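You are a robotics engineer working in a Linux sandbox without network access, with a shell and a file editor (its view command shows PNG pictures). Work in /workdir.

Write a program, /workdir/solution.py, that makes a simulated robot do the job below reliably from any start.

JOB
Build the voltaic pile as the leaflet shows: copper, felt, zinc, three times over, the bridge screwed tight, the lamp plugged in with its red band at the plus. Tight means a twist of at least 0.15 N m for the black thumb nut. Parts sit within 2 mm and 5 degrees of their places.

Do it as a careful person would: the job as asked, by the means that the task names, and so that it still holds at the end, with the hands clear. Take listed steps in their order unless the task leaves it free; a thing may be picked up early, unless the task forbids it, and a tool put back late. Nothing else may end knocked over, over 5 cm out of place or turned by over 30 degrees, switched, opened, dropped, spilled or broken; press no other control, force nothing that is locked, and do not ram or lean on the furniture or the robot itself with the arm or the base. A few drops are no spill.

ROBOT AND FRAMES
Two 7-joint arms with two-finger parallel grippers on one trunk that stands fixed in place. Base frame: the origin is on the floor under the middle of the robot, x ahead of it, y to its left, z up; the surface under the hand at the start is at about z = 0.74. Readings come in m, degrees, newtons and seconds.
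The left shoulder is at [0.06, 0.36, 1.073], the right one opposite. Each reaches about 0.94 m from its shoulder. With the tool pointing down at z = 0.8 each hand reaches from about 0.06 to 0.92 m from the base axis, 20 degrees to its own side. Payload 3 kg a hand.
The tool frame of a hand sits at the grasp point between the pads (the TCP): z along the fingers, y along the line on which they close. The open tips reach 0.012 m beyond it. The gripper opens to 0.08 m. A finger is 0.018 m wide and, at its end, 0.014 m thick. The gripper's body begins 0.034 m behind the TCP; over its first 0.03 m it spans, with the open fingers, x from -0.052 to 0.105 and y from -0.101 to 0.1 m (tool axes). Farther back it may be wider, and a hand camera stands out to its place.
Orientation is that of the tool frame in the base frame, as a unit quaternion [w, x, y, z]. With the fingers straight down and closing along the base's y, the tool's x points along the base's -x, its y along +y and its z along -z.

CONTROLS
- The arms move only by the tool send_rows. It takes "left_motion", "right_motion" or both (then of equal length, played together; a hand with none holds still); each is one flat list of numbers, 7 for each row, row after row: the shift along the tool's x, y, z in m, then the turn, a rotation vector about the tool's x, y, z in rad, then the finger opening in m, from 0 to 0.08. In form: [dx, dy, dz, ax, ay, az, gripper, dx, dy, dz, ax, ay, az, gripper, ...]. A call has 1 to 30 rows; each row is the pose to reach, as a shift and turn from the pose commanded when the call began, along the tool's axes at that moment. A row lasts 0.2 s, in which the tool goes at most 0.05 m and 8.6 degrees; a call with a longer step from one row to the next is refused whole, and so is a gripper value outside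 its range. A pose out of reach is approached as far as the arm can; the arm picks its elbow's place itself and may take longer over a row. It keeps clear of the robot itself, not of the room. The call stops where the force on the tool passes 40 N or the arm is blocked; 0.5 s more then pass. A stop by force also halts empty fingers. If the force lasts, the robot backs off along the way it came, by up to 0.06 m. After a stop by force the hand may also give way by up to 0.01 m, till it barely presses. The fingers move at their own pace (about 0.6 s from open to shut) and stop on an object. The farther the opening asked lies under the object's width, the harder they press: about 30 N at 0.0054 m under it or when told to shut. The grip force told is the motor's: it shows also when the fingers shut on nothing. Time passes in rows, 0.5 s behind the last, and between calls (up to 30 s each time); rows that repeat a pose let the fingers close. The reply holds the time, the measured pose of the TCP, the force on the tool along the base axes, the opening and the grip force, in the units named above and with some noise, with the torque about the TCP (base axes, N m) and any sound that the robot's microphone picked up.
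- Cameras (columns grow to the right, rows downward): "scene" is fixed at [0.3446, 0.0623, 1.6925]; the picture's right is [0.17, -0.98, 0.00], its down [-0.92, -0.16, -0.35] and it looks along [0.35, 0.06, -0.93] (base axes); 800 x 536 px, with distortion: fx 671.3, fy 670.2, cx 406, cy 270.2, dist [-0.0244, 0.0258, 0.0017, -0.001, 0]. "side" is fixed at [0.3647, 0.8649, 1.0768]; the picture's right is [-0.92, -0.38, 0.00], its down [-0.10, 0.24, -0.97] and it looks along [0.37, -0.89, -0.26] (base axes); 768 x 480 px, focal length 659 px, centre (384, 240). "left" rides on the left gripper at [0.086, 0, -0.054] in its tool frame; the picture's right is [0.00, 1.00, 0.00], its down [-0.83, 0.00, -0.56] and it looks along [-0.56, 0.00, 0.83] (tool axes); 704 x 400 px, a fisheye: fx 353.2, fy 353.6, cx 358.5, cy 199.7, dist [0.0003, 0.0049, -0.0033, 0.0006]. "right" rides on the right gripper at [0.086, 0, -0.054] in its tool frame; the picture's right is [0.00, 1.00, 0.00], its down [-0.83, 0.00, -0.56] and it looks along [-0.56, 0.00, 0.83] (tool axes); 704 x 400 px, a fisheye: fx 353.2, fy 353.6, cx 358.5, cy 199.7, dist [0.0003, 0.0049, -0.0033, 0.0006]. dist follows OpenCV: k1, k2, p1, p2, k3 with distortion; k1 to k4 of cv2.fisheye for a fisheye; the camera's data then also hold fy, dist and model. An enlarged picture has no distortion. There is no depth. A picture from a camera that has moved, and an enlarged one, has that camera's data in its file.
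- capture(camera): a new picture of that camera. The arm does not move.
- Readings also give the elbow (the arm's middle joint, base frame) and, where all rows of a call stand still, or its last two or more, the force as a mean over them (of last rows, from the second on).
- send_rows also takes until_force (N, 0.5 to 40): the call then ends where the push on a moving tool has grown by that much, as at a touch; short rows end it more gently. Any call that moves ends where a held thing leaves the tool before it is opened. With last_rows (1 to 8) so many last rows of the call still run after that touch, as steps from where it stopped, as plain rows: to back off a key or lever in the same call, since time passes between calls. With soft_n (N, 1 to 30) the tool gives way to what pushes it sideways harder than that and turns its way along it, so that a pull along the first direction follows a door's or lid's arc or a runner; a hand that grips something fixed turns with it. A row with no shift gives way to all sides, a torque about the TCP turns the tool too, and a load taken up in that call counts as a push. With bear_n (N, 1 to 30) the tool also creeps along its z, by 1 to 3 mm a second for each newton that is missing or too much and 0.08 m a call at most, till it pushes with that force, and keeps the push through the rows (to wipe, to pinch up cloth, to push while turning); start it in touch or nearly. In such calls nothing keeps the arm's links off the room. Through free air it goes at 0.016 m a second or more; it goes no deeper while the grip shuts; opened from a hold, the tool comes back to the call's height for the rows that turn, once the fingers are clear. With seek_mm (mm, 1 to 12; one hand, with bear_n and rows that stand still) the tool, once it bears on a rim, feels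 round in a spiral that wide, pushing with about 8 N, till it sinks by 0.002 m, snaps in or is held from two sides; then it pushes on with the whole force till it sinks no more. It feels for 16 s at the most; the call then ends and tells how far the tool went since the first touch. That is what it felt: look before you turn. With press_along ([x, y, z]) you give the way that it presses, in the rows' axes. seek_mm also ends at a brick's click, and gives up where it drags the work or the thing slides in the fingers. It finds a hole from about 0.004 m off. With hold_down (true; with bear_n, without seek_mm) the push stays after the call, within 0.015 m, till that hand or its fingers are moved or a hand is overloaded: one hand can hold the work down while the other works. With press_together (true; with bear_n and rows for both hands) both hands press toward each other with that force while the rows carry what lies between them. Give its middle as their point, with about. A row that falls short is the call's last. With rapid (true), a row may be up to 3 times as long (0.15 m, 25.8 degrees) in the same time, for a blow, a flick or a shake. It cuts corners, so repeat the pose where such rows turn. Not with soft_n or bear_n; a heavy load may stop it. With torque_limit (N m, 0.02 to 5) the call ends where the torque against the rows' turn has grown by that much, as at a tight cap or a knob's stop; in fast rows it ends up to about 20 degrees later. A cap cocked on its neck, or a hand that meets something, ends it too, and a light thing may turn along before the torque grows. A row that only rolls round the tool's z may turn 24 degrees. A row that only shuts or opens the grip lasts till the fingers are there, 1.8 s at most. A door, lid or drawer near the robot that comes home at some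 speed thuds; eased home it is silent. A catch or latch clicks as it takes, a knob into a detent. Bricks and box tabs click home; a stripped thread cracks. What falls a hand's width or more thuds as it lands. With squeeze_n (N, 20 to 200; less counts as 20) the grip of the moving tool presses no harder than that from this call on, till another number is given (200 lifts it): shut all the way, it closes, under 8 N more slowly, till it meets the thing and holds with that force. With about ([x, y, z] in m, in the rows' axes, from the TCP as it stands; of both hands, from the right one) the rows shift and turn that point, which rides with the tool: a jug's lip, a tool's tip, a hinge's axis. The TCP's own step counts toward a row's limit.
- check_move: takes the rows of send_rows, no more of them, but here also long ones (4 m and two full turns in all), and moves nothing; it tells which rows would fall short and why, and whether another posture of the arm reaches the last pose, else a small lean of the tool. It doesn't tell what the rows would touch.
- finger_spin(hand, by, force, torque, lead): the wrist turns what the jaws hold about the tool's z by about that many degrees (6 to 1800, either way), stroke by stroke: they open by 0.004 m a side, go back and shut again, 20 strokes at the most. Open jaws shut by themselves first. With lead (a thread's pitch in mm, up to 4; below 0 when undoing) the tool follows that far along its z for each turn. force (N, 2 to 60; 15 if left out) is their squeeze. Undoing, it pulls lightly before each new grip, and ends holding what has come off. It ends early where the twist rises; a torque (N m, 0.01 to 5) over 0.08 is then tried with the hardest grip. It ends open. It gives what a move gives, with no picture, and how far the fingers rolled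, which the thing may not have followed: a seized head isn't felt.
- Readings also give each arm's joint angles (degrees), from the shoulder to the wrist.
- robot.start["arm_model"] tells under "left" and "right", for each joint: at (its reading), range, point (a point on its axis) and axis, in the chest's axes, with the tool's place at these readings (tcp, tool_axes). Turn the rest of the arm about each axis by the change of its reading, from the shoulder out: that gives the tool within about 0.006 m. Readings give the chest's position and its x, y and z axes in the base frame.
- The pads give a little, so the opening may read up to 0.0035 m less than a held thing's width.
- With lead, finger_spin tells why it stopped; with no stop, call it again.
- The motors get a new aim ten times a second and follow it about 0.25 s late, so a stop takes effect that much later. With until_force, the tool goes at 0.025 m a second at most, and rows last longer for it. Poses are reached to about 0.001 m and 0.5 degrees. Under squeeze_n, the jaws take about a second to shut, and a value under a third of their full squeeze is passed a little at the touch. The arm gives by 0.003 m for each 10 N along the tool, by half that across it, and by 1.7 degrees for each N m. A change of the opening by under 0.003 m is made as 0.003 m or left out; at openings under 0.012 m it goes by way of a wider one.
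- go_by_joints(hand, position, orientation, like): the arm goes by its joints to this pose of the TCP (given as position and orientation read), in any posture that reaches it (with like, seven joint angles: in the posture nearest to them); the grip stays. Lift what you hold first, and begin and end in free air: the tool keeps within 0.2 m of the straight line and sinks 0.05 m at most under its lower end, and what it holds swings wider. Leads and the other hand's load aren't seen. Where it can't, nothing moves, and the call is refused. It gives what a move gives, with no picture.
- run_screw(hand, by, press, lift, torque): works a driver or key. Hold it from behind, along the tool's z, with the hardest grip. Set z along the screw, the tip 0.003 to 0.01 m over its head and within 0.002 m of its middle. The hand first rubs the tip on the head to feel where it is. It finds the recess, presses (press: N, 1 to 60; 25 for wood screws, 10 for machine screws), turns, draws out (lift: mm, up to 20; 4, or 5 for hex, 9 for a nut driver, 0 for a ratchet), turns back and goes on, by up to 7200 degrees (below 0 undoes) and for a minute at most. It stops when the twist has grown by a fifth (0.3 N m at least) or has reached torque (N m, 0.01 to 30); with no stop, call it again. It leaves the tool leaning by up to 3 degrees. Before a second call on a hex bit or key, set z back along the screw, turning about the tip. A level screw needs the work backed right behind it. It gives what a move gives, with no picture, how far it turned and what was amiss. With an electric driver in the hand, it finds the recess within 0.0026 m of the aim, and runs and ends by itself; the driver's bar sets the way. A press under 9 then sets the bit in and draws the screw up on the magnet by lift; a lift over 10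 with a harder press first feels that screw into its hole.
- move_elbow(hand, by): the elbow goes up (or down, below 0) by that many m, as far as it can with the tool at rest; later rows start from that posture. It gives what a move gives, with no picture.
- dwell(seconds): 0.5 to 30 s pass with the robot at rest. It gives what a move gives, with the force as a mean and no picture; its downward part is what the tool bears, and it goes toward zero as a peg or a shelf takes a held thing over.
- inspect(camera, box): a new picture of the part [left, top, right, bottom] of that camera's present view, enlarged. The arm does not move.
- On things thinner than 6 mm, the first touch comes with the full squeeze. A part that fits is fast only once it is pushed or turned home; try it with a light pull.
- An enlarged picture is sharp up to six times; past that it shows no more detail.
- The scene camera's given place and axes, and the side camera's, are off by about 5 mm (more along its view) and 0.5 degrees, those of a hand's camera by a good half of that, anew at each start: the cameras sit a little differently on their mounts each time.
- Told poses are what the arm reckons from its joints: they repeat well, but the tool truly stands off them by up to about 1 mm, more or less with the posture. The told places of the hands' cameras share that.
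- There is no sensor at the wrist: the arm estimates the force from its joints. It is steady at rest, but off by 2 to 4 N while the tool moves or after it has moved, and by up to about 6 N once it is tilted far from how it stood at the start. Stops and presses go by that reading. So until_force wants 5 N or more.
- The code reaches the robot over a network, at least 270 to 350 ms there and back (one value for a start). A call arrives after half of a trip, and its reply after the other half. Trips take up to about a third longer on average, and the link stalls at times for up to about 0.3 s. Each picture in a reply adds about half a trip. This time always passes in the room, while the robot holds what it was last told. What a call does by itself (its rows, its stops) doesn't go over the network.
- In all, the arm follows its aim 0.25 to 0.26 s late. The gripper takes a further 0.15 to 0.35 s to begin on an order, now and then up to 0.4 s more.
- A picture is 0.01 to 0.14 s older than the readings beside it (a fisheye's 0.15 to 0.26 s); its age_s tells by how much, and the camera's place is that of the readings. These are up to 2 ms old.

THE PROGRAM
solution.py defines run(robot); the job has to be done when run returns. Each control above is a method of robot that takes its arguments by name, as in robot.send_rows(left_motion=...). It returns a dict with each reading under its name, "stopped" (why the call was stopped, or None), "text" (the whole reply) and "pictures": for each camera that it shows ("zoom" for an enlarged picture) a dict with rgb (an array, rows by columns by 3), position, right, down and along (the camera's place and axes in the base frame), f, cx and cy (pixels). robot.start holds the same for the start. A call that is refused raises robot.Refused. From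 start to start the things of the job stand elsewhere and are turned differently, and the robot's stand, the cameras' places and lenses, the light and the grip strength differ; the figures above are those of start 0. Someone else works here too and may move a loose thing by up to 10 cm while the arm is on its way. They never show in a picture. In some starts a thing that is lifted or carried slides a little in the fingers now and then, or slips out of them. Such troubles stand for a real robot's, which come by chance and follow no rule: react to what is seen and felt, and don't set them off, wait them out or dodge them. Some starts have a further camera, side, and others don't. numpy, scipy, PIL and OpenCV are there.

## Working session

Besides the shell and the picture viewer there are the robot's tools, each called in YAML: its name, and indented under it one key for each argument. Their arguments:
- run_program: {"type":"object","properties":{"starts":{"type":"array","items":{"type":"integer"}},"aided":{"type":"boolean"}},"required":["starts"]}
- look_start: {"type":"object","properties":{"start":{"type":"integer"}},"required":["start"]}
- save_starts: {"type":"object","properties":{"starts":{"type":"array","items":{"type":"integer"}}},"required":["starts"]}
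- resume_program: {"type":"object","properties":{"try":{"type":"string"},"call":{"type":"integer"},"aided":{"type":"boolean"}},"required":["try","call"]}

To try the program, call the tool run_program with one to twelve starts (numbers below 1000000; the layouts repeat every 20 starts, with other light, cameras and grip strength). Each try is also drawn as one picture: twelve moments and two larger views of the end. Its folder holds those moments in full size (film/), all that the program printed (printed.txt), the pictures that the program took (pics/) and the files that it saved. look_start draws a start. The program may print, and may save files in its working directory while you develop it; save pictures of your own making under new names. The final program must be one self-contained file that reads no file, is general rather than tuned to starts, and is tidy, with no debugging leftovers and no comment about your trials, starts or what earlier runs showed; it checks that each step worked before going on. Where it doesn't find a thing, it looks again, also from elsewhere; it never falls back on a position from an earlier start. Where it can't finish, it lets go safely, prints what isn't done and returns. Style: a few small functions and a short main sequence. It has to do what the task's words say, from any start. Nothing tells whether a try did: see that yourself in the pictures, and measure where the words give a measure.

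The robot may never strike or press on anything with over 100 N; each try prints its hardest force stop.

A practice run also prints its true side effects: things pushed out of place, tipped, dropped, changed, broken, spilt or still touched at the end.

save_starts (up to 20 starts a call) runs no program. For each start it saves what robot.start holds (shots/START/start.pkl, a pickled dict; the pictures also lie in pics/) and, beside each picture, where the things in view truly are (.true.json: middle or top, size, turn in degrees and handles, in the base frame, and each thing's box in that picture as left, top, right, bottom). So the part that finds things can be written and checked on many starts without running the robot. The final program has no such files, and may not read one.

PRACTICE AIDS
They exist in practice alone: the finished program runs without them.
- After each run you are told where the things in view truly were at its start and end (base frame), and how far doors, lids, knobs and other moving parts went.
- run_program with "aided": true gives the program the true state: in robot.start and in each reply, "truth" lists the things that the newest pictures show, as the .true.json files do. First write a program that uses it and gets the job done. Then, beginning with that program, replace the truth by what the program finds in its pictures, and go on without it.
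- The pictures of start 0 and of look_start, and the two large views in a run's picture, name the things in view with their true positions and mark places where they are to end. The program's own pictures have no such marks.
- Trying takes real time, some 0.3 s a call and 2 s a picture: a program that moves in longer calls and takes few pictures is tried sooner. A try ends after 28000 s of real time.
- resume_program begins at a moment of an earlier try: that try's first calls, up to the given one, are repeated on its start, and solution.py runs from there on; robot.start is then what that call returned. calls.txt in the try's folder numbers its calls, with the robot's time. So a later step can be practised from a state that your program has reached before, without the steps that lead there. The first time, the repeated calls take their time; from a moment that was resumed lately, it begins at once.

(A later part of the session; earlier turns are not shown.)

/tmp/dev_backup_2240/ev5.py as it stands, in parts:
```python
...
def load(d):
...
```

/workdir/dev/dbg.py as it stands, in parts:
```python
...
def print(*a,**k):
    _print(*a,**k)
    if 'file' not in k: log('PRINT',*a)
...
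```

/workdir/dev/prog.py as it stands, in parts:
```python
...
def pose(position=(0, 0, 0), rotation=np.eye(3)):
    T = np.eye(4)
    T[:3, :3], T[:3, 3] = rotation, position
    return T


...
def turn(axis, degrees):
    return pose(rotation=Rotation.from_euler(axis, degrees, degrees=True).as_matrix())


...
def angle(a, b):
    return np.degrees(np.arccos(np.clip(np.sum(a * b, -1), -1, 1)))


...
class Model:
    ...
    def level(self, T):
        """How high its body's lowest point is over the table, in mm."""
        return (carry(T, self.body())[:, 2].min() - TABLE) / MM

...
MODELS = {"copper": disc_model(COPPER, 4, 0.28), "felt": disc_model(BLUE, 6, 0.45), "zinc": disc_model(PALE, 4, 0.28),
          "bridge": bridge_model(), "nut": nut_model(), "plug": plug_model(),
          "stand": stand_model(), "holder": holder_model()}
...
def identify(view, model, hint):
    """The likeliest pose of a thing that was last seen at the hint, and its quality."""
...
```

```bash
cd /workdir/dev; cat ev5.py; echo ------; cat e11.py; echo ------; cat plan.py; echo ------; cat mc.py; echo -----; cat mkres.py; echo ----; cat drop.py; echo ---; cat summ.py; cat show.py
```

```text
# offline detection on the pictures of whole runs (survey and pick views)
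import sys,time,collections,os,re
from tools import *
import prog as P
from prog import np
np.set_printoptions(suppress=True,precision=2,linewidth=200)
KN={'copper':'copper disc','felt':'felt disc','zinc':'zinc disc','bridge':'brass bridge','nut':'black thumb nut','plug':'lamp plug'}
class Fake:
    def __init__(s,ps,wood,sign): s.ps=iter(ps); s.fix=np.eye(4); s.base=np.eye(4); s.sign=sign; s.wood=wood; s.reply=None
    def watch(s,*a): pass
    def note(s,*a): pass
    def look(s,*a): return P.View(next(s.ps),s.base,s.fix,s.wood)
def load(d):
    L=open(d+'/log.txt').read()
    fs=sorted([f for f in glob.glob(d+'/pics/*.png') if not f.split('/')[-1].startswith('000')],key=lambda f:int(f.split('/')[-1].split('_')[0]))
    cs=[int(l.split()[0]) for l in open(d+'/calls.txt') if l.split()[-1] in('capture','inspect')]
    if len(fs)!=len(cs): print('COUNT',d,len(fs),len(cs))
    ps=dict(zip(cs,fs))
    def get(n):
        p=json.load(open(ps[n][:-4]+'.json')); p['rgb']=cv2.imread(ps[n])[...,::-1]; return p
    f=d+'/cal2.pkl'
    if os.path.exists(f): c=pickle.load(open(f,'rb'))
    else:
        c={}
        for (n,xyz,yaw),side in zip(re.findall(r'\[(\d+) \d+s\]\s+fit find_stand stand \[(.*?)\] y(\S+)',L),('left','right')):
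            wood=P.View(get(min(k for k in ps if side in ps[k].split('/')[-1]))).wood
            a=Fake([get(k) for k in sorted(ps) if k>int(n)][:5] if 0 else [get(k) for k in [k for k in sorted(ps) if k>int(n)][:5]],wood,1)
            P.calibrate(a,P.pose(np.array(xyz.split(),float)/1e3)@P.turn('z',float(yaw))); c[side]=(a.base,a.fix,wood)
        pickle.dump(c,open(f,'wb'))
    mv=[(int(n),'left' if s=='L' else 'right') for n,s in re.findall(r'\[(\d+) \d+s\] ([LR]) ',L)]
    def view(n): return P.View(get(n),*c[[s for k,s in mv if k<n][-1]])
    return L,ps,view
if __name__=='__main__':
  kinds=sys.argv[2:] or KN; good=collections.defaultdict(list);bad=collections.defaultdict(list);tm=collections.Counter()
  for d in sorted(sum([glob.glob(f'../runs/{r}*') for r in sys.argv[1].split(',')],[])):
    i=int(d.split('start')[1]); TT=truth(i); L,ps,view=load(d); done=set()
    for n,who,k,xyz in re.findall(r'\[(\d+) \d+s\]\s+fit (scan|pick_up) (\w+) \[(.*?)\]',L):
        n=int(n); c0=np.array(xyz.split(),float)/1e3
        if k not in kinds or n>400: continue
        tr=[t for t in TT if t['name']==KN[k]]; t=min(tr,key=lambda t:np.hypot(*(t['centre']-c0)[:2])); near=np.hypot(*(t['centre']-c0)[:2])<.04
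        if who=='pick_up' and not near: continue
        v=view(n); t0=time.time(); D=P.detect(v,P.MODELS[k],c0,40,[P.pose(c0)] if k in('copper','felt','zinc','nut') else []); tm[k]+=time.time()-t0
        if not D:
            if near: print('MISS',i,n,who,k)
            continue
        T,q=D[0]; e=(P.MODELS[k].centre(T)-t['centre'])*1e3
        if near and np.linalg.norm(e[:2])<5 and abs(e[2])<2.5: good[k,who].append(q)
        elif near: print('OFF',i,n,who,k,'q%.2f'%q,e,'tilt%.0f'%P.angle(abs(T[2,:3]).max()*P.X+np.sqrt(1-min(1,abs(T[2,:3]).max()**2))*P.Y,P.X))
        else: bad[k,who].append(round(q,2))
  for k in sorted(good): print(k,len(good[k]),np.percentile(good[k],[0,5,20,50,100]),'t',round(tm[k[0]],1),'bad',np.array(sorted(bad[k])[::-1][:5]))
------
# old against new: the close look on logged pictures
import sys,re,glob,importlib
from ev5 import *
import prog, prog_old
kinds=sys.argv[2].split(','); who_=sys.argv[3] if len(sys.argv)>3 else 'scan|pick_up'
def close(P,view,model,T):
    for best in P.detect(view,model,model.centre(T),35,[T]):
        leaning=P.rated(view,model,*P.best_fit(view,model,best[0],P.LEANING,enough=0.9),0.15)
        return max(best,leaning,key=lambda f:f[1])
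    return T,0
for d in sorted(sum([glob.glob(f'../runs/{r}*') for r in sys.argv[1].split(',')],[])):
    L,ps,view=load(d); last=None
    for n,who,k,xyz,yaw,t,q in re.findall(r'\[(\d+) \d+s\]\s+fit (%s) (\w+) \[(.*?)\] y(\S+) t(\S+) q(\S+)'%who_,L):
        if k not in kinds or float(q)<.2: continue
        c=np.array(xyz.split(),float)/1e3
        if last is not None and who==last[0] and np.linalg.norm(c-last[1])<.002: continue
        last=who,c
        v=view(int(n)); T0=prog.pose(c)
        a,qa=close(prog_old,v,prog_old.MODELS[k],T0); b,qb=close(prog,v,prog.MODELS[k],T0); M=prog.MODELS[k]
        print(d[8:],n,who,k,'logq',q,'t',t,'old %.2f t%.0f'%(qa,prog.angle(a[:3,2],prog.Z)),'new %.2f t%.0f'%(qb,prog.angle(b[:3,2],prog.Z)),'lev %.1f %.1f'%(M.level(a),M.level(b)),((M.centre(b)-M.centre(a))*1e3).round(1),flush=True)
------
# offline planning from the true places
import sys,time,pickle
from tools import truth
import prog as P
from prog import *
np.set_printoptions(suppress=True,precision=2,linewidth=200)
KN={'copper disc':'copper','felt disc':'felt','zinc disc':'zinc','brass bridge':'bridge','black thumb nut':'nut','lamp plug':'plug'}
class R: pass
def bench_of(i):
    r=R(); r.start=pickle.load(open(f'/workdir/shots/{i}/start.pkl','rb')); b=Bench(r)
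    for t in truth(i):
        c=np.array(t['centre']); k=KN.get(t['name'])
        if t['name']=='pile stand': b.stand=pose((*c[:2],.76))@turn('z',t['yaw'])
        elif k and k!='plug': b.loose.append(Part(k,pose(c)@shift(z=-MODELS[k].half[2])@turn('z',t['yaw'])))
    b.note_boards()
    sockets=(b.stand@shift(SOCKET_X,0,20))[:3,3]
    if min(arm.strain(hand_pose(sockets,arm.bearing(sockets))) for arm in b.arms)>=3.2:
        arm=b.arm_for(b.holder[:3,3]); b.stand=shift(*unit((arm.shoulder-sockets)*[1,1,0])*38)@b.stand; print('drawn',i)
    return b
if __name__=='__main__':
    print([t for t in truth(10) if 'plug' in t['name'] or 'stand' in t['name']])
    for i in range(20):
        b=bench_of(i); out=[]
        for step in list(b.todo[:-1]):
            routes={p:Route(b,step,p) for p in b.loose if p.kind==step.kind}
            p=min(routes,key=lambda p:routes[p].best_pick(p)[0]); c,arm,g=routes[p].best_pick(p)
            out.append(f'{arm.side[0]}{c:.1f}/{angle(g[:3,2],-Z):.0f}'); b.loose.remove(p); b.placed.append(b.todo.pop(0))
        print(i,' '.join(out))
------
from plan import *
rng=np.random.default_rng(0)
import collections,cv2
from tools import sheet
kinds=sys.argv[2:]; ims=[]
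for kind in kinds:
  for i in map(int,sys.argv[1].split(',')):
    b=bench_of(i); k=[s.kind for s in b.todo].index(kind)
    for step in b.todo[:k+1]:
        p=[p for p in b.loose if p.kind==step.kind]
        if p: b.loose.remove(p[0])
    b.placed,b.todo=b.todo[:k],b.todo[k:]; step=b.todo[0]; m=MODELS[kind]; rel=b.relief()
    im=np.repeat(np.clip((rel.layers[0]-TABLE)*4000+40,0,255).astype(np.uint8)[...,None],3,2); res=collections.Counter(); t0=time.time()
    route=Route(b,step)
    while sum(res.values())<250:
        T=pose((rng.uniform(.4,b.wall+.03),rng.uniform(-.38,.48),TABLE))@turn('z',rng.uniform(0,360))@m.rests[rng.integers(1,len(m.rests)) if len(m.rests)>1 else 0]
        pts=carry(T,np.vstack(solids(kind))); hull=cv2.convexHull(rel.cells(pts)); mask=np.zeros(im.shape[:2],np.uint8); cv2.fillConvexPoly(mask,hull,1)
        wall=b.wall; b.wall=2; H=b.relief().layers[0] if sum(res.values())==0 else H; b.wall=wall
        h=H[mask>0]; top=h.max()
        if (h>top-.001).mean()<.6 or top>TABLE+.021 or (TABLE+.009<top<TABLE+.0195) or top>TABLE+.0205: continue
        T[2,3]+=top-TABLE; part=Part(kind,T); route.relief=b.relief(part); c=route.best_pick(part)[0]
        res[bool(np.isfinite(c)),int(abs(T[2,1])>.9)]+=1; cv2.circle(im,tuple(map(int,rel.cells(m.centre(T)))),3,(255,0,0) if np.isinf(c) else (0,255,0) if c<5 else (255,255,0),-1)
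    print(kind,i,dict(res),round(time.time()-t0)); ims.append(np.ascontiguousarray(im[230:720,130:430][::-1].transpose(1,0,2)[::-1]))
sheet(ims,4)
-----
# builds res.py: a harness that takes the job up at a given step, from a resumed state
import sys,pickle,base64,zlib
i,placed=int(sys.argv[1]),int(sys.argv[2]); last=list(map(float,sys.argv[3:5])) or [.6,0]
from plan import *
b=bench_of(i); st=pickle.load(open(f'/workdir/shots/{i}/start.pkl','rb'))
st={k:v for k,v in st.items() if k not in('truth','arm_model','text')}
st['pictures']={s:{**st['pictures'][s],'rgb':st['pictures'][s]['rgb'][::8,::8].copy()} for s in('left','right')}
blob=base64.b64encode(zlib.compress(pickle.dumps((st,b.boards,b.holder,b.wall)))).decode()
open('res.py','w').write(f'''
import pickle,base64,zlib
_S=pickle.loads(zlib.decompress(base64.b64decode("{blob}")))
_B0=Bench.__init__
def _B1(s,robot):
    now=robot.start; st=_S[0]
    for p in st['pictures'].values(): p['rgb']=cv2.resize(p['rgb'],(704,400))
    robot.start=st; _B0(s,robot)
    for a in s.arms: a.note(now); a.jaws=max(a.opening,30)
    s.boards,s.holder,s.wall=_S[1:]; s.placed,s.todo=s.todo[:{placed}],s.todo[{placed}:]; s.last_seen=np.array({last})
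Bench.__init__=_B1
Bench.note_boards=lambda s:None
''')
----

# ==== drop injection
DROP_STEPS={10,11,12,13}
_st={'step':0,'done':set(),'rng':None}
_inst2=install
def install(b,step):
    _st['step']=len(b.placed)+1
    if _st['rng'] is None: _st['rng']=np.random.default_rng(int(abs(b.stand[0,3])*1e7))
    return _inst2(b,step)
_send=Arm.send
def _send2(self,poses,start,**o):
    s=_st['step']
    if self.load and s in DROP_STEPS and s not in _st['done'] and not o and apart(poses[-1],start)>50:
        _st['done'].add(s); n=len(poses); k=int(_st['rng'].integers(0,max(1,n-3))); poses=list(poses[:k+2])
        steps=inv(start)@np.array(poses); g=np.full(len(steps),0.); g[k:]=(self.opening+5)*MM
        rows=np.column_stack([steps[:,:3,3],Rotation.from_matrix(steps[:,:3,:3]).as_rotvec(),g])
        self.note(self.robot.send_rows(**{self.side+'_motion':rows.ravel().tolist()}))
        log('DROP',self.load,show(self.pose)); self.note(self.robot.dwell(seconds=1))
        self.note(self.robot.dwell(seconds=2)); r=self.robot.capture(camera='scene'); t=r.get('truth') or []
        if isinstance(t,dict): t=t.get('things',t)
        log('TRUTH',[(x['centre'],x['tilt']) for x in t if self.load in x['name'] and 'board' not in x['name']])
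        return _send(self,[self.pose]*2,self.pose)
    return _send(self,poses,start,**o)
Arm.send=_send2
---
import sys,glob,re,numpy as np
for d in sorted(glob.glob(f'/workdir/runs/{sys.argv[1]}*'),key=lambda s:(s.split('/')[-1][:3],int(s.split('start')[1]))):
    L=open(d+'/log.txt').read().split('\n'); print('##',d.split('/')[-1],L[-2][:40],'minE',min(int(m) for l in L for m in re.findall(r' E(-?\d+)$',l)))
    step='';spins=[]
    for l in L:
        if '====' in l: step=l.split('step')[1]
        show=False
        if 'PRINT' in l and 'built' not in l: show=True
        if 'STOP' in l and ' seat ' not in l: show=True
        if 'stopped in' in l and not any(w in l for w in('screw_on','thread<plug_in','lay_down')): show=True
        if 'seek_mm' in l or 'draw_nearer' in l: show=True
        if 'press<plug_in' in l and 'snap' not in l: show=True
        m=re.search(r'fit (\w+) (\w+) .* q([\d.]+) p([\d.]+) d \[(.*)\]',l)
        if m and m[1] not in('scan',):
            dd=np.array(m[5].split(),float)
            if float(m[3])<.55 or np.linalg.norm(dd[:3])>(5 if m[1] in('pick_up','check_holder') else 3) or abs(dd[3:]).max()>5: show=True
        if "'by': 1800" in l: spins.append(re.search(r'(\d+)\.0 E',l)[1]+('T' if 'twist' in l else 'H' if 'too hard' in l else ''))
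        if 'is_seated<' in l and spins and spins[-1]!='|': spins.append('|')
        if show: print('  ',step[:9].strip(),re.sub(r'\s+',' ',l.replace('the commanded pose is now the measured one','').replace('the force on the tool changed by as much as was asked','FORCE'))[:int(sys.argv[2]) if len(sys.argv)>2 else 150])
    print('   spins',' '.join(spins))
import sys,glob,cv2
from tools import sheet
ims=[]
for a in sys.argv[3:]:
    run,pats=a.split(':')
    for pat in pats.split(','):
        for x in sorted(glob.glob(f'/workdir/runs/{run}/o{pat}*.jpg') or glob.glob(f'/workdir/runs/{run}/{pat}')):
            i=cv2.imread(x)[...,::-1].copy(); cv2.putText(i,run[4:]+' '+x.split('/')[-1][:-4],(5,22),0,.7,(255,255,0),2); ims.append(i)
sheet(ims,int(sys.argv[1]),w=int(sys.argv[2]))
```

```bash
cd /workdir/dev; export OMP_NUM_THREADS=1; cat > e13.py <<'EOF'
# identify on logged pictures
import sys,re,glob
from ev5 import *
import prog
kinds=sys.argv[2].split(','); who_=sys.argv[3] if len(sys.argv)>3 else 'scan|pick_up'
for d in sorted(sum([glob.glob(f'../runs/{r}*') for r in sys.argv[1].split(',')],[])):
    L,ps,view=load(d); last=None
    for n,who,k,xyz,yaw,t,q in re.findall(r'\[(\d+) \d+s\]\s+fit (%s) (\w+) \[(.*?)\] y(\S+) t(\S+) q(\S+)'%who_,L):
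        if k not in kinds or float(q)<.2: continue
        c=np.array(xyz.split(),float)/1e3
        v=view(int(n)); T0=prog.pose(c)@prog.turn('z',float(yaw)); t0=time.time()
        M=prog.MODELS[k]; b,qb=prog.identify(v,M,T0)
        print(d[8:],n,who,k,'logq',q,'t',t,'new %.2f t%.0f'%(qb,prog.angle(b[:3,2],prog.Z)),'lev %.1f'%M.level(b),((b[:3,3]-c)*1e3).round(1),'%.1fs'%(time.time()-t0),flush=True)
EOF
(python3 e13.py 042_start116 plug > /tmp/a.txt 2>&1 &  python3 e13.py 042_start111 bridge,plug > /tmp/b.txt 2>&1; wait); cat /tmp/a.txt /tmp/b.txt
```

```text
042_start116 45 scan plug logq 0.65 t 68.7 new 0.65 t69 lev -1.5 [-0.1  0.5 -1.4] 3.0s
042_start116 315 pick_up plug logq 0.32 t 68.3 new 0.44 t68 lev -0.4 [-0.7  0.4 -0.6] 2.3s
042_start116 323 scan plug logq 0.70 t 68.9 new 0.69 t69 lev -0.2 [ 0.1  0.  -0.7] 5.1s
042_start116 336 scan plug logq 0.70 t 68.9 new 0.70 t69 lev -0.1 [ 0.1  0.  -0.4] 4.3s
042_start116 342 pick_up plug logq 0.32 t 68.3 new 0.22 t90 lev 0.1 [-6.2  3.1  0.5] 1.6s
042_start116 349 scan plug logq 0.70 t 69.0 new 0.71 t69 lev -0.3 [ 0.1 -0.  -0.4] 4.7s
042_start116 355 pick_up plug logq 0.32 t 68.3 new 0.22 t90 lev 0.1 [-6.4  3.2  0.4] 1.8s
042_start116 362 scan plug logq 0.71 t 69.0 new 0.71 t69 lev -0.3 [ 0.1  0.  -0.5] 4.4s
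042_start116 368 pick_up plug logq 0.33 t 68.3 new 0.23 t90 lev 0.1 [-6.4  3.3  0.5] 2.0s
042_start116 375 scan plug logq 0.70 t 68.9 new 0.70 t69 lev -0.4 [ 0.1 -0.  -0.9] 4.6s
042_start116 381 pick_up plug logq 0.33 t 68.3 new 0.44 t68 lev -0.4 [-0.7  0.4 -0.6] 2.2s
042_start116 388 scan plug logq 0.69 t 69.0 new 0.69 t69 lev -0.4 [ 0.   0.  -0.5] 4.0s
042_start116 394 pick_up plug logq 0.32 t 68.4 new 0.21 t90 lev 0.1 [-6.4  3.2  0.4] 1.9s
042_start116 401 scan plug logq 0.71 t 69.0 new 0.71 t69 lev -0.3 [ 0.1  0.1 -0.9] 4.0s
042_start116 413 scan plug logq 0.69 t 69.0 new 0.69 t69 lev -0.5 [ 0.1  0.1 -1. ] 3.7s
042_start116 417 pick_up plug logq 0.63 t 68.3 new 0.63 t68 lev -0.9 [ 0.3 -0.1 -1.5] 4.5s
042_start116 438 pick_up plug logq 0.90 t 90.0 new 0.85 t90 lev -0.0 [-0.   0.1 -0.5] 1.1s
042_start111 38 scan bridge logq 0.76 t 0.0 new 0.78 t0 lev 16.5 [-0. -0. -0.] 0.4s
042_start111 44 scan plug logq 0.88 t 90.0 new 0.84 t90 lev -0.0 [-0.  0.  0.] 2.7s
042_start111 48 scan plug logq 0.29 t 90.0 new 0.20 t0 lev 20.0 [-8.3 17.8 -6. ] 1.4s
042_start111 238 pick_up bridge logq 0.93 t 0.0 new 0.97 t0 lev 16.5 [-0.1 -0.   0.1] 0.4s
042_start111 248 scan bridge logq 0.59 t 6.5 new 0.64 t7 lev -5.4 [-0.3  1.2 -6.8] 1.6s
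042_start111 250 pick_up bridge logq 0.69 t 3.2 new 0.73 t0 lev 7.9 [-0.9 -0.4  2.2] 1.5s
042_start111 252 pick_up bridge logq 0.79 t 1.4 new 0.85 t0 lev 7.9 [-0.4 -0.5  1.6] 0.4s
042_start111 254 pick_up bridge logq 0.75 t 1.8 new 0.83 t0 lev 7.9 [-1.1  0.6  3.4] 0.4s
042_start111 256 pick_up bridge logq 0.67 t 4.7 new 0.73 t0 lev 7.9 [-1.  -0.5  2.8] 1.5s
042_start111 260 scan bridge logq 0.73 t 0.0 new 0.75 t3 lev 2.6 [ 0.2 -0.1  5.4] 0.5s
042_start111 262 pick_up bridge logq 0.69 t 3.1 new 0.73 t0 lev 7.9 [-1.1 -0.4  2.6] 1.5s
042_start111 264 pick_up bridge logq 0.78 t 1.5 new 0.89 t0 lev 7.9 [-0.2 -0.5  1.5] 0.4s
042_start111 266 pick_up bridge logq 0.76 t 1.8 new 0.80 t0 lev 7.9 [-1.1  0.7  3.6] 0.4s
042_start111 268 pick_up bridge logq 0.69 t 0.0 new 0.74 t0 lev 7.9 [0.2 0.1 0. ] 1.5s
042_start111 271 scan bridge logq 0.72 t 6.1 new 0.73 t3 lev 2.7 [ 0.  -0.   0.8] 1.6s
042_start111 274 pick_up bridge logq 0.70 t 2.9 new 0.73 t0 lev 7.9 [-0.9 -0.4  2.2] 1.5s
042_start111 276 pick_up bridge logq 0.79 t 1.5 new 0.90 t0 lev 7.9 [-0.2 -0.4  1.4] 0.4s
042_start111 278 pick_up bridge logq 0.76 t 1.8 new 0.78 t0 lev 7.9 [-1.1  0.7  3.6] 0.4s
042_start111 280 pick_up bridge logq 0.70 t 3.2 new 0.72 t0 lev 7.9 [-0.9 -0.4  2.4] 1.5s
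042_start111 283 scan bridge logq 0.73 t 3.0 new 0.74 t5 lev 2.2 [-0.2  0.1  0.9] 1.6s
042_start111 286 pick_up bridge logq 0.70 t 3.9 new 0.74 t0 lev 7.9 [-0.9 -0.4  2.8] 1.5s
042_start111 288 pick_up bridge logq 0.80 t 1.5 new 0.87 t0 lev 7.9 [-0.3 -0.5  1.7] 0.4s
042_start111 290 pick_up bridge logq 0.75 t 3.8 new 0.76 t2 lev 3.7 [-0.2  0.3  1. ] 0.4s
042_start111 292 pick_up bridge logq 0.70 t 4.0 new 0.71 t3 lev 4.6 [-0.2 -0.   0.8] 1.5s
042_start111 295 scan bridge logq 0.73 t 0.0 new 0.75 t3 lev 3.0 [ 0.3 -0.1  5.6] 0.8s
042_start111 297 pick_up bridge logq 0.71 t 0.0 new 0.73 t0 lev 7.9 [0.2 0.  0. ] 1.5s
042_start111 300 pick_up bridge logq 0.80 t 1.9 new 0.80 t2 lev 4.6 [-0.1 -0.   0.5] 0.4s
042_start111 374 pick_up plug logq 0.84 t 90.0 new 0.80 t90 lev -0.1 [ 0.1  0.  -0.5] 2.8s
042_start111 384 scan plug logq 0.86 t 90.0 new 0.83 t90 lev -0.0 [-0.   0.1 -0.5] 2.7s
042_start111 389 pick_up plug logq 0.70 t 90.0 new 0.80 t90 lev -0.1 [-0.2  0.2 -0.4] 3.1s
042_start111 407 pick_up plug logq 0.88 t 90.0 new 0.84 t90 lev -0.0 [-0.  0.  0.] 2.8s
042_start111 425 pick_up plug logq 0.67 t 0.0 new 0.85 t0 lev 25.4 [ 0. -0.  0.] 3.9s
```

```bash
cd /workdir/dev; export OMP_NUM_THREADS=1; time python3 plan.py
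```

```text
[{'name': 'pile stand', 'centre': [0.688, 0.154, 0.78], 'size': [0.22, 0.12, 0.079], 'yaw': 138.0, 'tilt': 0, 'foot_top_z': [0.74, 0.819], 'box': [149, 95, 313, 278]}, {'name': 'lamp plug', 'centre': [0.612, -0.097, 0.755], 'size': [0.021, 0.036, 0.047], 'yaw': 180.0, 'tilt': 93, 'foot_top_z': [0.739, 0.771], 'box': [40, 138, 65, 172]}]
0 l0.1/0 l0.1/0 l0.1/0 l0.1/0 l0.1/0 l0.1/0 r0.1/0 r0.5/10 l0.1/0 r0.4/0 r0.1/0 r0.2/0
1 r0.1/0 l0.1/0 r0.1/0 l0.1/0 l0.1/0 l0.1/0 l0.1/0 r0.1/0 l0.1/0 r4.4/10 r0.1/0 r0.2/0
2 l0.1/0 r0.1/0 r0.1/0 r0.1/0 l0.1/0 l0.1/0 l0.1/0 l0.1/0 l0.1/0 r0.3/0 r0.1/0 r0.1/0
3 l0.1/0 l0.1/0 l0.1/0 l0.1/0 l0.1/0 l0.1/0 r0.1/0 r0.1/0 l0.1/0 r0.3/0 r0.1/0 r0.1/0
4 l0.1/0 l0.1/0 l0.1/0 l0.1/0 l0.1/0 l0.1/0 l0.1/0 r0.2/0 r0.1/0 l3.3/0 r0.1/0 r6.4/0
5 r0.1/0 l0.1/0 l0.1/0 r0.1/0 r0.1/0 r0.1/0 l0.1/0 l0.1/0 l0.1/0 r0.7/0 r0.1/0 r0.2/0
6 l0.1/0 l0.1/0 l0.1/0 l0.1/0 l0.1/0 l0.1/0 r0.1/0 r0.1/0 l0.1/0 r0.4/0 r0.1/0 r0.2/0
drawn 7
7 r0.1/0 l0.1/0 r0.1/0 l0.1/0 l0.1/0 l0.1/0 l0.1/0 r0.1/0 l0.1/0 r0.3/0 r0.1/0 r0.1/0
8 r0.1/0 l0.1/0 r0.1/0 l0.1/0 l0.1/0 l0.1/0 l0.1/0 r0.1/0 l0.1/0 r0.8/0 r0.1/0 r0.1/0
9 l0.1/0 l0.1/0 l0.1/0 l0.1/0 l0.1/0 l0.1/0 l0.2/0 l1.9/20 l0.1/0 l8.1/20 r6.6/0 r7.0/10
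10 l0.1/0 l0.1/0 l0.1/0 l0.1/0 l0.1/0 l0.1/0 l0.2/0 r1.4/20 l0.1/0 l7.1/30 r6.3/0 r7.1/10
11 r0.1/0 l0.1/0 l0.1/0 l0.1/0 l0.1/0 l0.1/0 l0.1/0 r0.1/0 l0.1/0 r0.6/0 r0.1/0 r0.1/0
12 r0.1/0 l0.1/0 l0.1/0 l0.1/0 r0.1/0 r0.1/0 l0.1/0 l0.1/0 l0.1/0 r0.6/0 r0.1/0 r0.4/0
13 r0.1/0 l0.1/0 r0.1/0 l0.1/0 l0.1/0 l0.1/0 l0.1/0 r0.1/0 l0.1/0 r0.5/0 r0.1/0 r0.1/0
14 l0.1/0 l0.1/0 l0.1/0 l0.1/0 l0.1/0 l0.1/0 l0.1/0 r0.4/10 l0.1/0 r0.9/0 r1.5/0 r0.1/0
15 l0.1/0 l0.1/0 r0.1/0 r0.1/0 l0.1/0 l0.1/0 l0.1/0 r0.1/0 l0.1/0 r0.6/0 r0.1/0 r0.2/0
16 l0.1/0 r0.1/0 r0.1/0 l0.1/0 l0.1/0 l0.1/0 l0.1/0 l0.1/0 l0.1/0 r0.7/0 r0.1/0 r2.8/0
17 l0.1/0 l0.1/0 r0.1/0 r0.1/0 l0.1/0 l0.1/0 l0.1/0 r0.1/0 l0.1/0 r1.4/0 r0.1/0 r0.1/0
18 l0.1/0 l0.1/0 l0.1/0 r0.1/0 r0.1/0 r0.1/0 l0.1/0 l0.1/0 l0.1/0 r0.6/0 r0.1/0 r0.1/0
19 l0.1/0 l0.1/0 l0.1/0 l0.1/0 l0.1/0 l0.1/0 l0.1/0 r0.1/0 l0.1/0 r0.8/0 r0.1/0 r0.1/0
real	0m53.324s
user	0m49.559s
sys	0m3.617s
```

run_program:
  starts: [134,136,131,130]

```text
start 134: the program ran to its end; ended at 1159 s after 374 calls; force stops 0; side effects: none; picture: runs/045_start134/film.png
truly, at the start (base frame, m): pile stand middle [0.606, 0.146, 0.78], turned -179.0 degrees; copper disc middle [0.714, 0.355, 0.759], turned -91.0 degrees; felt disc middle [0.57, 0.357, 0.76], turned -91.0 degrees; zinc disc middle [0.563, -0.122, 0.759], turned -90.0 degrees; copper disc middle [0.569, 0.281, 0.759], turned -91.0 degrees; felt disc middle [0.707, -0.122, 0.76], turned -90.0 degrees; zinc disc middle [0.641, 0.28, 0.759], turned -91.0 degrees; copper disc middle [0.635, -0.122, 0.759], turned -90.0 degrees; felt disc middle [0.713, 0.279, 0.76], turned -91.0 degrees; zinc disc middle [0.642, 0.356, 0.759], turned -91.0 degrees; brass bridge middle [0.685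, -0.19, 0.759], turned 0.0 degrees; black thumb nut middle [0.7, -0.244, 0.755], turned -90.0 degrees; black thumb nut middle [0.625, -0.244, 0.755], turned -90.0 degrees; lamp plug middle [0.474, -0.21, 0.75], turned 39.0 degrees; fittings board middle [0.635, -0.175, 0.753], turned -90.0 degrees; disc board middle [0.642, 0.318, 0.75], turned -91.0 degrees
truly, at the end (base frame, m): pile stand middle [0.605, 0.146, 0.78], turned -179.0 degrees; copper disc middle [0.667, 0.147, 0.767], turned -103.0 degrees; felt disc middle [0.667, 0.147, 0.772], turned -103.0 degrees; zinc disc middle [0.668, 0.147, 0.804], turned -57.0 degrees; copper disc middle [0.667, 0.147, 0.781], turned -89.0 degrees; felt disc middle [0.667, 0.147, 0.799], turned -71.0 degrees; zinc disc middle [0.667, 0.147, 0.791], turned -95.0 degrees; copper disc middle [0.667, 0.147, 0.795], turned -57.0 degrees; felt disc middle [0.667, 0.147, 0.786], turned -107.0 degrees; zinc disc middle [0.667, 0.146, 0.777], turned -104.0 degrees; brass bridge middle [0.63, 0.146, 0.809], turned 2.0 degrees; black thumb nut middle [0.593, 0.145, 0.818], turned 86.0 degrees; black thumb nut middle [0.667, 0.147, 0.818], turned 3.0 degrees; lamp plug middle [0.527, 0.144, 0.771], turned -179.0 degrees; orange t-shirt middle [0.589, 0.647, 0.771], its own corners (two of the hem, then the upper outer ends) [[0.621, 0.658, 0.749], [0.595, 0.665, 0.741], [0.531, 0.733, 0.741], [0.616, 0.547, 0.742]], the middle of its top edge [0.545, 0.63, 0.742], 21% lying open; disc board middle [0.642, 0.318, 0.75], turned -91.0 degrees
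The pile is built.

start 136: the program ran to its end; ended at 1152 s after 368 calls; force stops 0; side effects: none; picture: runs/045_start136/film.png
truly, at the start (base frame, m): pile stand middle [0.567, 0.051, 0.78], turned -169.0 degrees; copper disc middle [0.709, 0.348, 0.759], turned -87.0 degrees; felt disc middle [0.566, 0.34, 0.76], turned -87.0 degrees; zinc disc middle [0.563, -0.122, 0.759], turned -90.0 degrees; copper disc middle [0.57, 0.264, 0.759], turned -87.0 degrees; felt disc middle [0.707, -0.122, 0.76], turned -90.0 degrees; zinc disc middle [0.642, 0.268, 0.759], turned -87.0 degrees; copper disc middle [0.635, -0.122, 0.759], turned -90.0 degrees; felt disc middle [0.714, 0.272, 0.76], turned -87.0 degrees; zinc disc middle [0.637, 0.344, 0.759], turned -87.0 degrees; brass bridge middle [0.685, -0.19, 0.759], turned 0.0 degrees; black thumb nut middle [0.61, -0.252, 0.755], turned 47.0 degrees; black thumb nut middle [0.604, -0.203, 0.755], turned -45.0 degrees; lamp plug middle [0.504, -0.221, 0.754], turned 149.0 degrees; fittings board middle [0.635, -0.175, 0.753], turned -90.0 degrees; disc board middle [0.64, 0.306, 0.75], turned -87.0 degrees
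truly, at the end (base frame, m): pile stand middle [0.567, 0.051, 0.78], turned -169.0 degrees; copper disc middle [0.627, 0.063, 0.781], turned -123.0 degrees; felt disc middle [0.627, 0.063, 0.772], turned -119.0 degrees; zinc disc middle [0.627, 0.064, 0.777], turned -80.0 degrees; copper disc middle [0.627, 0.064, 0.795], turned -115.0 degrees; felt disc middle [0.627, 0.063, 0.8], turned -55.0 degrees; zinc disc middle [0.627, 0.064, 0.804], turned -117.0 degrees; copper disc middle [0.627, 0.063, 0.767], turned -65.0 degrees; felt disc middle [0.627, 0.063, 0.786], turned -125.0 degrees; zinc disc middle [0.627, 0.064, 0.791], turned -117.0 degrees; brass bridge middle [0.591, 0.056, 0.809], turned 11.0 degrees; black thumb nut middle [0.628, 0.063, 0.818], turned 150.0 degrees; black thumb nut middle [0.555, 0.049, 0.818], turned 170.0 degrees; lamp plug middle [0.49, 0.036, 0.771], turned -169.0 degrees; orange t-shirt middle [0.589, 0.647, 0.771], its own corners (two of the hem, then the upper outer ends) [[0.621, 0.658, 0.749], [0.595, 0.665, 0.741], [0.531, 0.733, 0.741], [0.616, 0.547, 0.742]], the middle of its top edge [0.545, 0.63, 0.742], 21% lying open; disc board middle [0.64, 0.306, 0.75], turned -87.0 degrees
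Step 1: the part slipped out of the fingers.
The pile is built.

start 131: the program ran to its end; ended at 1187 s after 361 calls; force stops 0; side effects: none; picture: runs/045_start131/film.png
truly, at the start (base frame, m): pile stand middle [0.647, -0.002, 0.78], turned -169.0 degrees; copper disc middle [0.711, 0.305, 0.759], turned -91.0 degrees; felt disc middle [0.567, 0.308, 0.76], turned -91.0 degrees; zinc disc middle [0.563, -0.172, 0.759], turned -90.0 degrees; copper disc middle [0.566, 0.232, 0.759], turned -91.0 degrees; felt disc middle [0.707, -0.172, 0.76], turned -90.0 degrees; zinc disc middle [0.638, 0.231, 0.759], turned -91.0 degrees; copper disc middle [0.635, -0.172, 0.759], turned -90.0 degrees; felt disc middle [0.71, 0.229, 0.76], turned -91.0 degrees; zinc disc middle [0.639, 0.307, 0.759], turned -91.0 degrees; brass bridge middle [0.685, -0.24, 0.759], turned 0.0 degrees; black thumb nut middle [0.7, -0.294, 0.755], turned -90.0 degrees; black thumb nut middle [0.625, -0.294, 0.755], turned -90.0 degrees; lamp plug middle [0.488, -0.224, 0.75], turned 20.0 degrees; disc board middle [0.638, 0.269, 0.75], turned -91.0 degrees; voltaic pile leaflet middle [0.891, 0.024, 0.873], turned -92.0 degrees
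truly, at the end (base frame, m): pile stand middle [0.647, -0.004, 0.78], turned -170.0 degrees; copper disc middle [0.707, 0.007, 0.795], turned -133.0 degrees; felt disc middle [0.708, 0.007, 0.772], turned -120.0 degrees; zinc disc middle [0.707, 0.007, 0.777], turned -85.0 degrees; copper disc middle [0.707, 0.007, 0.781], turned -110.0 degrees; felt disc middle [0.707, 0.007, 0.786], turned -64.0 degrees; zinc disc middle [0.708, 0.007, 0.804], turned -120.0 degrees; copper disc middle [0.707, 0.007, 0.767], turned -85.0 degrees; felt disc middle [0.708, 0.007, 0.8], turned -133.0 degrees; zinc disc middle [0.708, 0.007, 0.791], turned -116.0 degrees; brass bridge middle [0.671, 0.001, 0.809], turned 10.0 degrees; black thumb nut middle [0.635, -0.006, 0.818], turned 50.0 degrees; black thumb nut middle [0.708, 0.007, 0.818], turned 4.0 degrees; lamp plug middle [0.57, -0.018, 0.771], turned -170.0 degrees; orange t-shirt middle [0.589, 0.597, 0.771], its own corners (two of the hem, then the upper outer ends) [[0.621, 0.608, 0.749], [0.595, 0.615, 0.741], [0.531, 0.683, 0.741], [0.616, 0.497, 0.742]], the middle of its top edge [0.545, 0.58, 0.742], 21% lying open; fittings board middle [0.635, -0.225, 0.753], turned -90.0 degrees
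The pile is built.

start 130: the program ran to its end; ended at 1354 s after 438 calls; force stops 0; side effects: none; picture: runs/045_start130/film.png
truly, at the start (base frame, m): pile stand middle [0.688, 0.154, 0.78], turned 138.0 degrees; copper disc middle [0.813, 0.443, 0.759], turned -96.0 degrees; felt disc middle [0.669, 0.458, 0.76], turned -96.0 degrees; zinc disc middle [0.663, -0.022, 0.759], turned -90.0 degrees; copper disc middle [0.661, 0.383, 0.759], turned -96.0 degrees; felt disc middle [0.807, -0.022, 0.76], turned -90.0 degrees; zinc disc middle [0.733, 0.375, 0.759], turned -96.0 degrees; copper disc middle [0.735, -0.022, 0.759], turned -90.0 degrees; felt disc middle [0.804, 0.367, 0.76], turned -96.0 degrees; zinc disc middle [0.741, 0.45, 0.759], turned -96.0 degrees; brass bridge middle [0.785, -0.09, 0.759], turned 0.0 degrees; black thumb nut middle [0.772, -0.151, 0.755], turned 29.0 degrees; black thumb nut middle [0.831, -0.139, 0.755], turned 109.0 degrees; lamp plug middle [0.612, -0.097, 0.755], turned 180.0 degrees; fittings board middle [0.735, -0.075, 0.753], turned -90.0 degrees; disc board middle [0.737, 0.413, 0.75], turned -96.0 degrees
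truly, at the end (base frame, m): pile stand middle [0.687, 0.154, 0.78], turned 138.0 degrees; copper disc middle [0.733, 0.113, 0.767], turned -131.0 degrees; felt disc middle [0.733, 0.113, 0.785], turned -139.0 degrees; zinc disc middle [0.733, 0.113, 0.79], turned -88.0 degrees; copper disc middle [0.733, 0.113, 0.78], turned -130.0 degrees; felt disc middle [0.733, 0.113, 0.799], turned -70.0 degrees; zinc disc middle [0.733, 0.113, 0.777], turned -122.0 degrees; copper disc middle [0.733, 0.112, 0.794], turned -86.0 degrees; felt disc middle [0.733, 0.113, 0.772], turned -125.0 degrees; zinc disc middle [0.733, 0.113, 0.804], turned -138.0 degrees; brass bridge middle [0.706, 0.138, 0.809], turned 138.0 degrees; black thumb nut middle [0.733, 0.113, 0.818], turned 93.0 degrees; black thumb nut middle [0.678, 0.162, 0.818], turned -13.0 degrees; lamp plug middle [0.629, 0.207, 0.771], turned 138.0 degrees; disc board middle [0.737, 0.413, 0.75], turned -96.0 degrees
Step 11: the nut is no longer where it was.
The pile is built.
```

```bash
cd /workdir; python3 dev/summ.py 045
```

```text
## 045_start130 [438 1354s] cpu 98.56992906900001 minE -421
   5 felt [163 358s] L thread<slip_on [736. 113.2 829.2] F [0.4, -0.9, 0.8] o 36.5 26.5 {'until_force': 10} stopped in row 5 (left hand): FORCE; the commanded p
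   5 felt [164 364s] L press<thread [735.3 113.5 796.1] F [0.2, -1.3, 0.0] o 36.5 25.9 {'bear_n': 6, 'seek_mm': 2} stopped in row 3 (left hand): it sank and bea
   11 nut [263 578s] STOP nut table [470. 30.3 754.9] y90.0 t180.0
   11 nut [276 609s] fit pick_up nut [470.1 35.6 748. ] y90.2 t0.0 q0.00 p0.00 d [ 0.1 5.6 8. -0. -0. -0. ]
   11 nut [276 609s] PRINT Step 11: the nut is no longer where it was.
   12 nut [315 878s] STOP nut table [470.4 28.5 755.3] y105.0 t170.1
   13 plug [360 1176s] STOP plug table [470.3 30.2 768. ] y-150.1 t179.9
   13 plug [380 1227s] STOP plug holder [ 666.9 -101.6 785.3] y89.8 t140.1
   13 plug [405 1279s] STOP plug holder [666.5 -94.9 788.1] y179.4 t179.9
   13 plug [429 1333s] fit check_stand stand [688.5 155.8 760.1] y138.0 t0.1 q0.51 p0.75 d [-0.6 1.2 0.1 0. 0. -0.1]
   spins 
## 045_start131 [361 1187s] cpu 83.65507019399999 minE -443
    [8 12s] fit find_stand stand [649.6 -1.9 752.8] y-168.8 t0.4 q0.99 p0.89 d [ 1.2 1.3 -7.2 -0.4 0.1 -1. ]
   3 zinc [127 296s] R thread<slip_on [708.9 11.9 821.4] F [-0.7, -0.3, 2.7] o 42.6 43.7 {'until_force': 10} stopped in row 6 (right hand): FORCE; the commanded
   3 zinc [128 316s] R press<thread [708.1 8.1 786.6] F [-4.2, -1.1, 5.1] o 42.6 44.2 {'bear_n': 6, 'seek_mm': 2} E-230
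   4 copper [144 350s] fit check_stand stand [646.5 -4.9 760. ] y-169.5 t0.0 q0.76 p0.78 d [ 0.3 -4.2 0. -0. 0. -1.1]
   5 felt [166 402s] R thread<slip_on [707.9 8.1 829.5] F [-0.2, 0.4, 3.5] o 35.8 40.8 {'until_force': 10} stopped in row 6 (right hand): FORCE; the commanded p
   5 felt [167 406s] R press<thread [707.5 7.8 822.3] F [0.9, -0.8, 3.8] o 35.8 40.9 {'bear_n': 6, 'seek_mm': 2} stopped in row 3 (right hand): it sank and bear
   13 plug [316 1082s] STOP plug table [410. 35.7 757.6] y89.9 t140.0
   13 plug [329 1115s] STOP plug holder [ 566.4 -250.7 785.2] y89.8 t129.9
   13 plug [352 1165s] fit check_stand stand [645.6 -3.2 759.9] y-169.7 t0.0 q0.53 p0.76 d [-0.2 0. -0.1 0. -0. -0.1]
   spins 
## 045_start134 [374 1159s] cpu 87.916924598 minE -455
   13 plug [312 1023s] STOP plug table [ 425.1 -171.2 768.1] y30.3 t120.4
   13 plug [335 1074s] STOP plug holder [ 573.1 -195.1 784.8] y-0.3 t129.8
   13 plug [344 1088s] fit check_holder holder [ 562.1 -198.6 764.5] y90.3 t0.0 q0.37 p0.00 d [-4.6 -3.5 -0.5 0. 0. 0.4]
   spins 
## 045_start136 [368 1152s] cpu 90.88442166600001 minE -420
   1 copper [85 204s] L travel<hover [571. 264.4 852.9] F [-2.8, -1.1, 0.0] o 5.7 0.1 stopped in row 5 (left hand): the held thing left the tool; E328
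   1 copper [87 208s] PRINT Step 1: the part slipped out of the fingers.
   2 felt [125 292s] L thread<slip_on [628.1 63.9 821.2] F [-3.4, -1.0, 0.1] o 36.9 25.5 {'until_force': 10} stopped in row 6 (left hand): FORCE; the commanded 
   13 plug [328 1061s] fit pick_up plug [ 494.7 -216.8 749.7] y149.1 t68.4 q0.50 p0.65 d [-0.3 -0.1 0.1 -0.3 -0.3 0. ]
   13 plug [332 1074s] STOP plug holder [ 566.7 -187.9 787.9] y89.8 t140.3
   13 plug [339 1085s] fit check_load plug [ 566.9 -195.6 813.6] y89.8 t1.9 q0.94 p0.91 d [ 0.1 -0.6 -3.5 1.8 0.4 0.1]
   13 plug [340 1085s] fit check_holder holder [ 568.3 -185.8 765.4] y89.9 t0.0 q0.33 p0.00 d [ 1.6 9.4 0.1 -0. -0. 0.2]
   spins 
```

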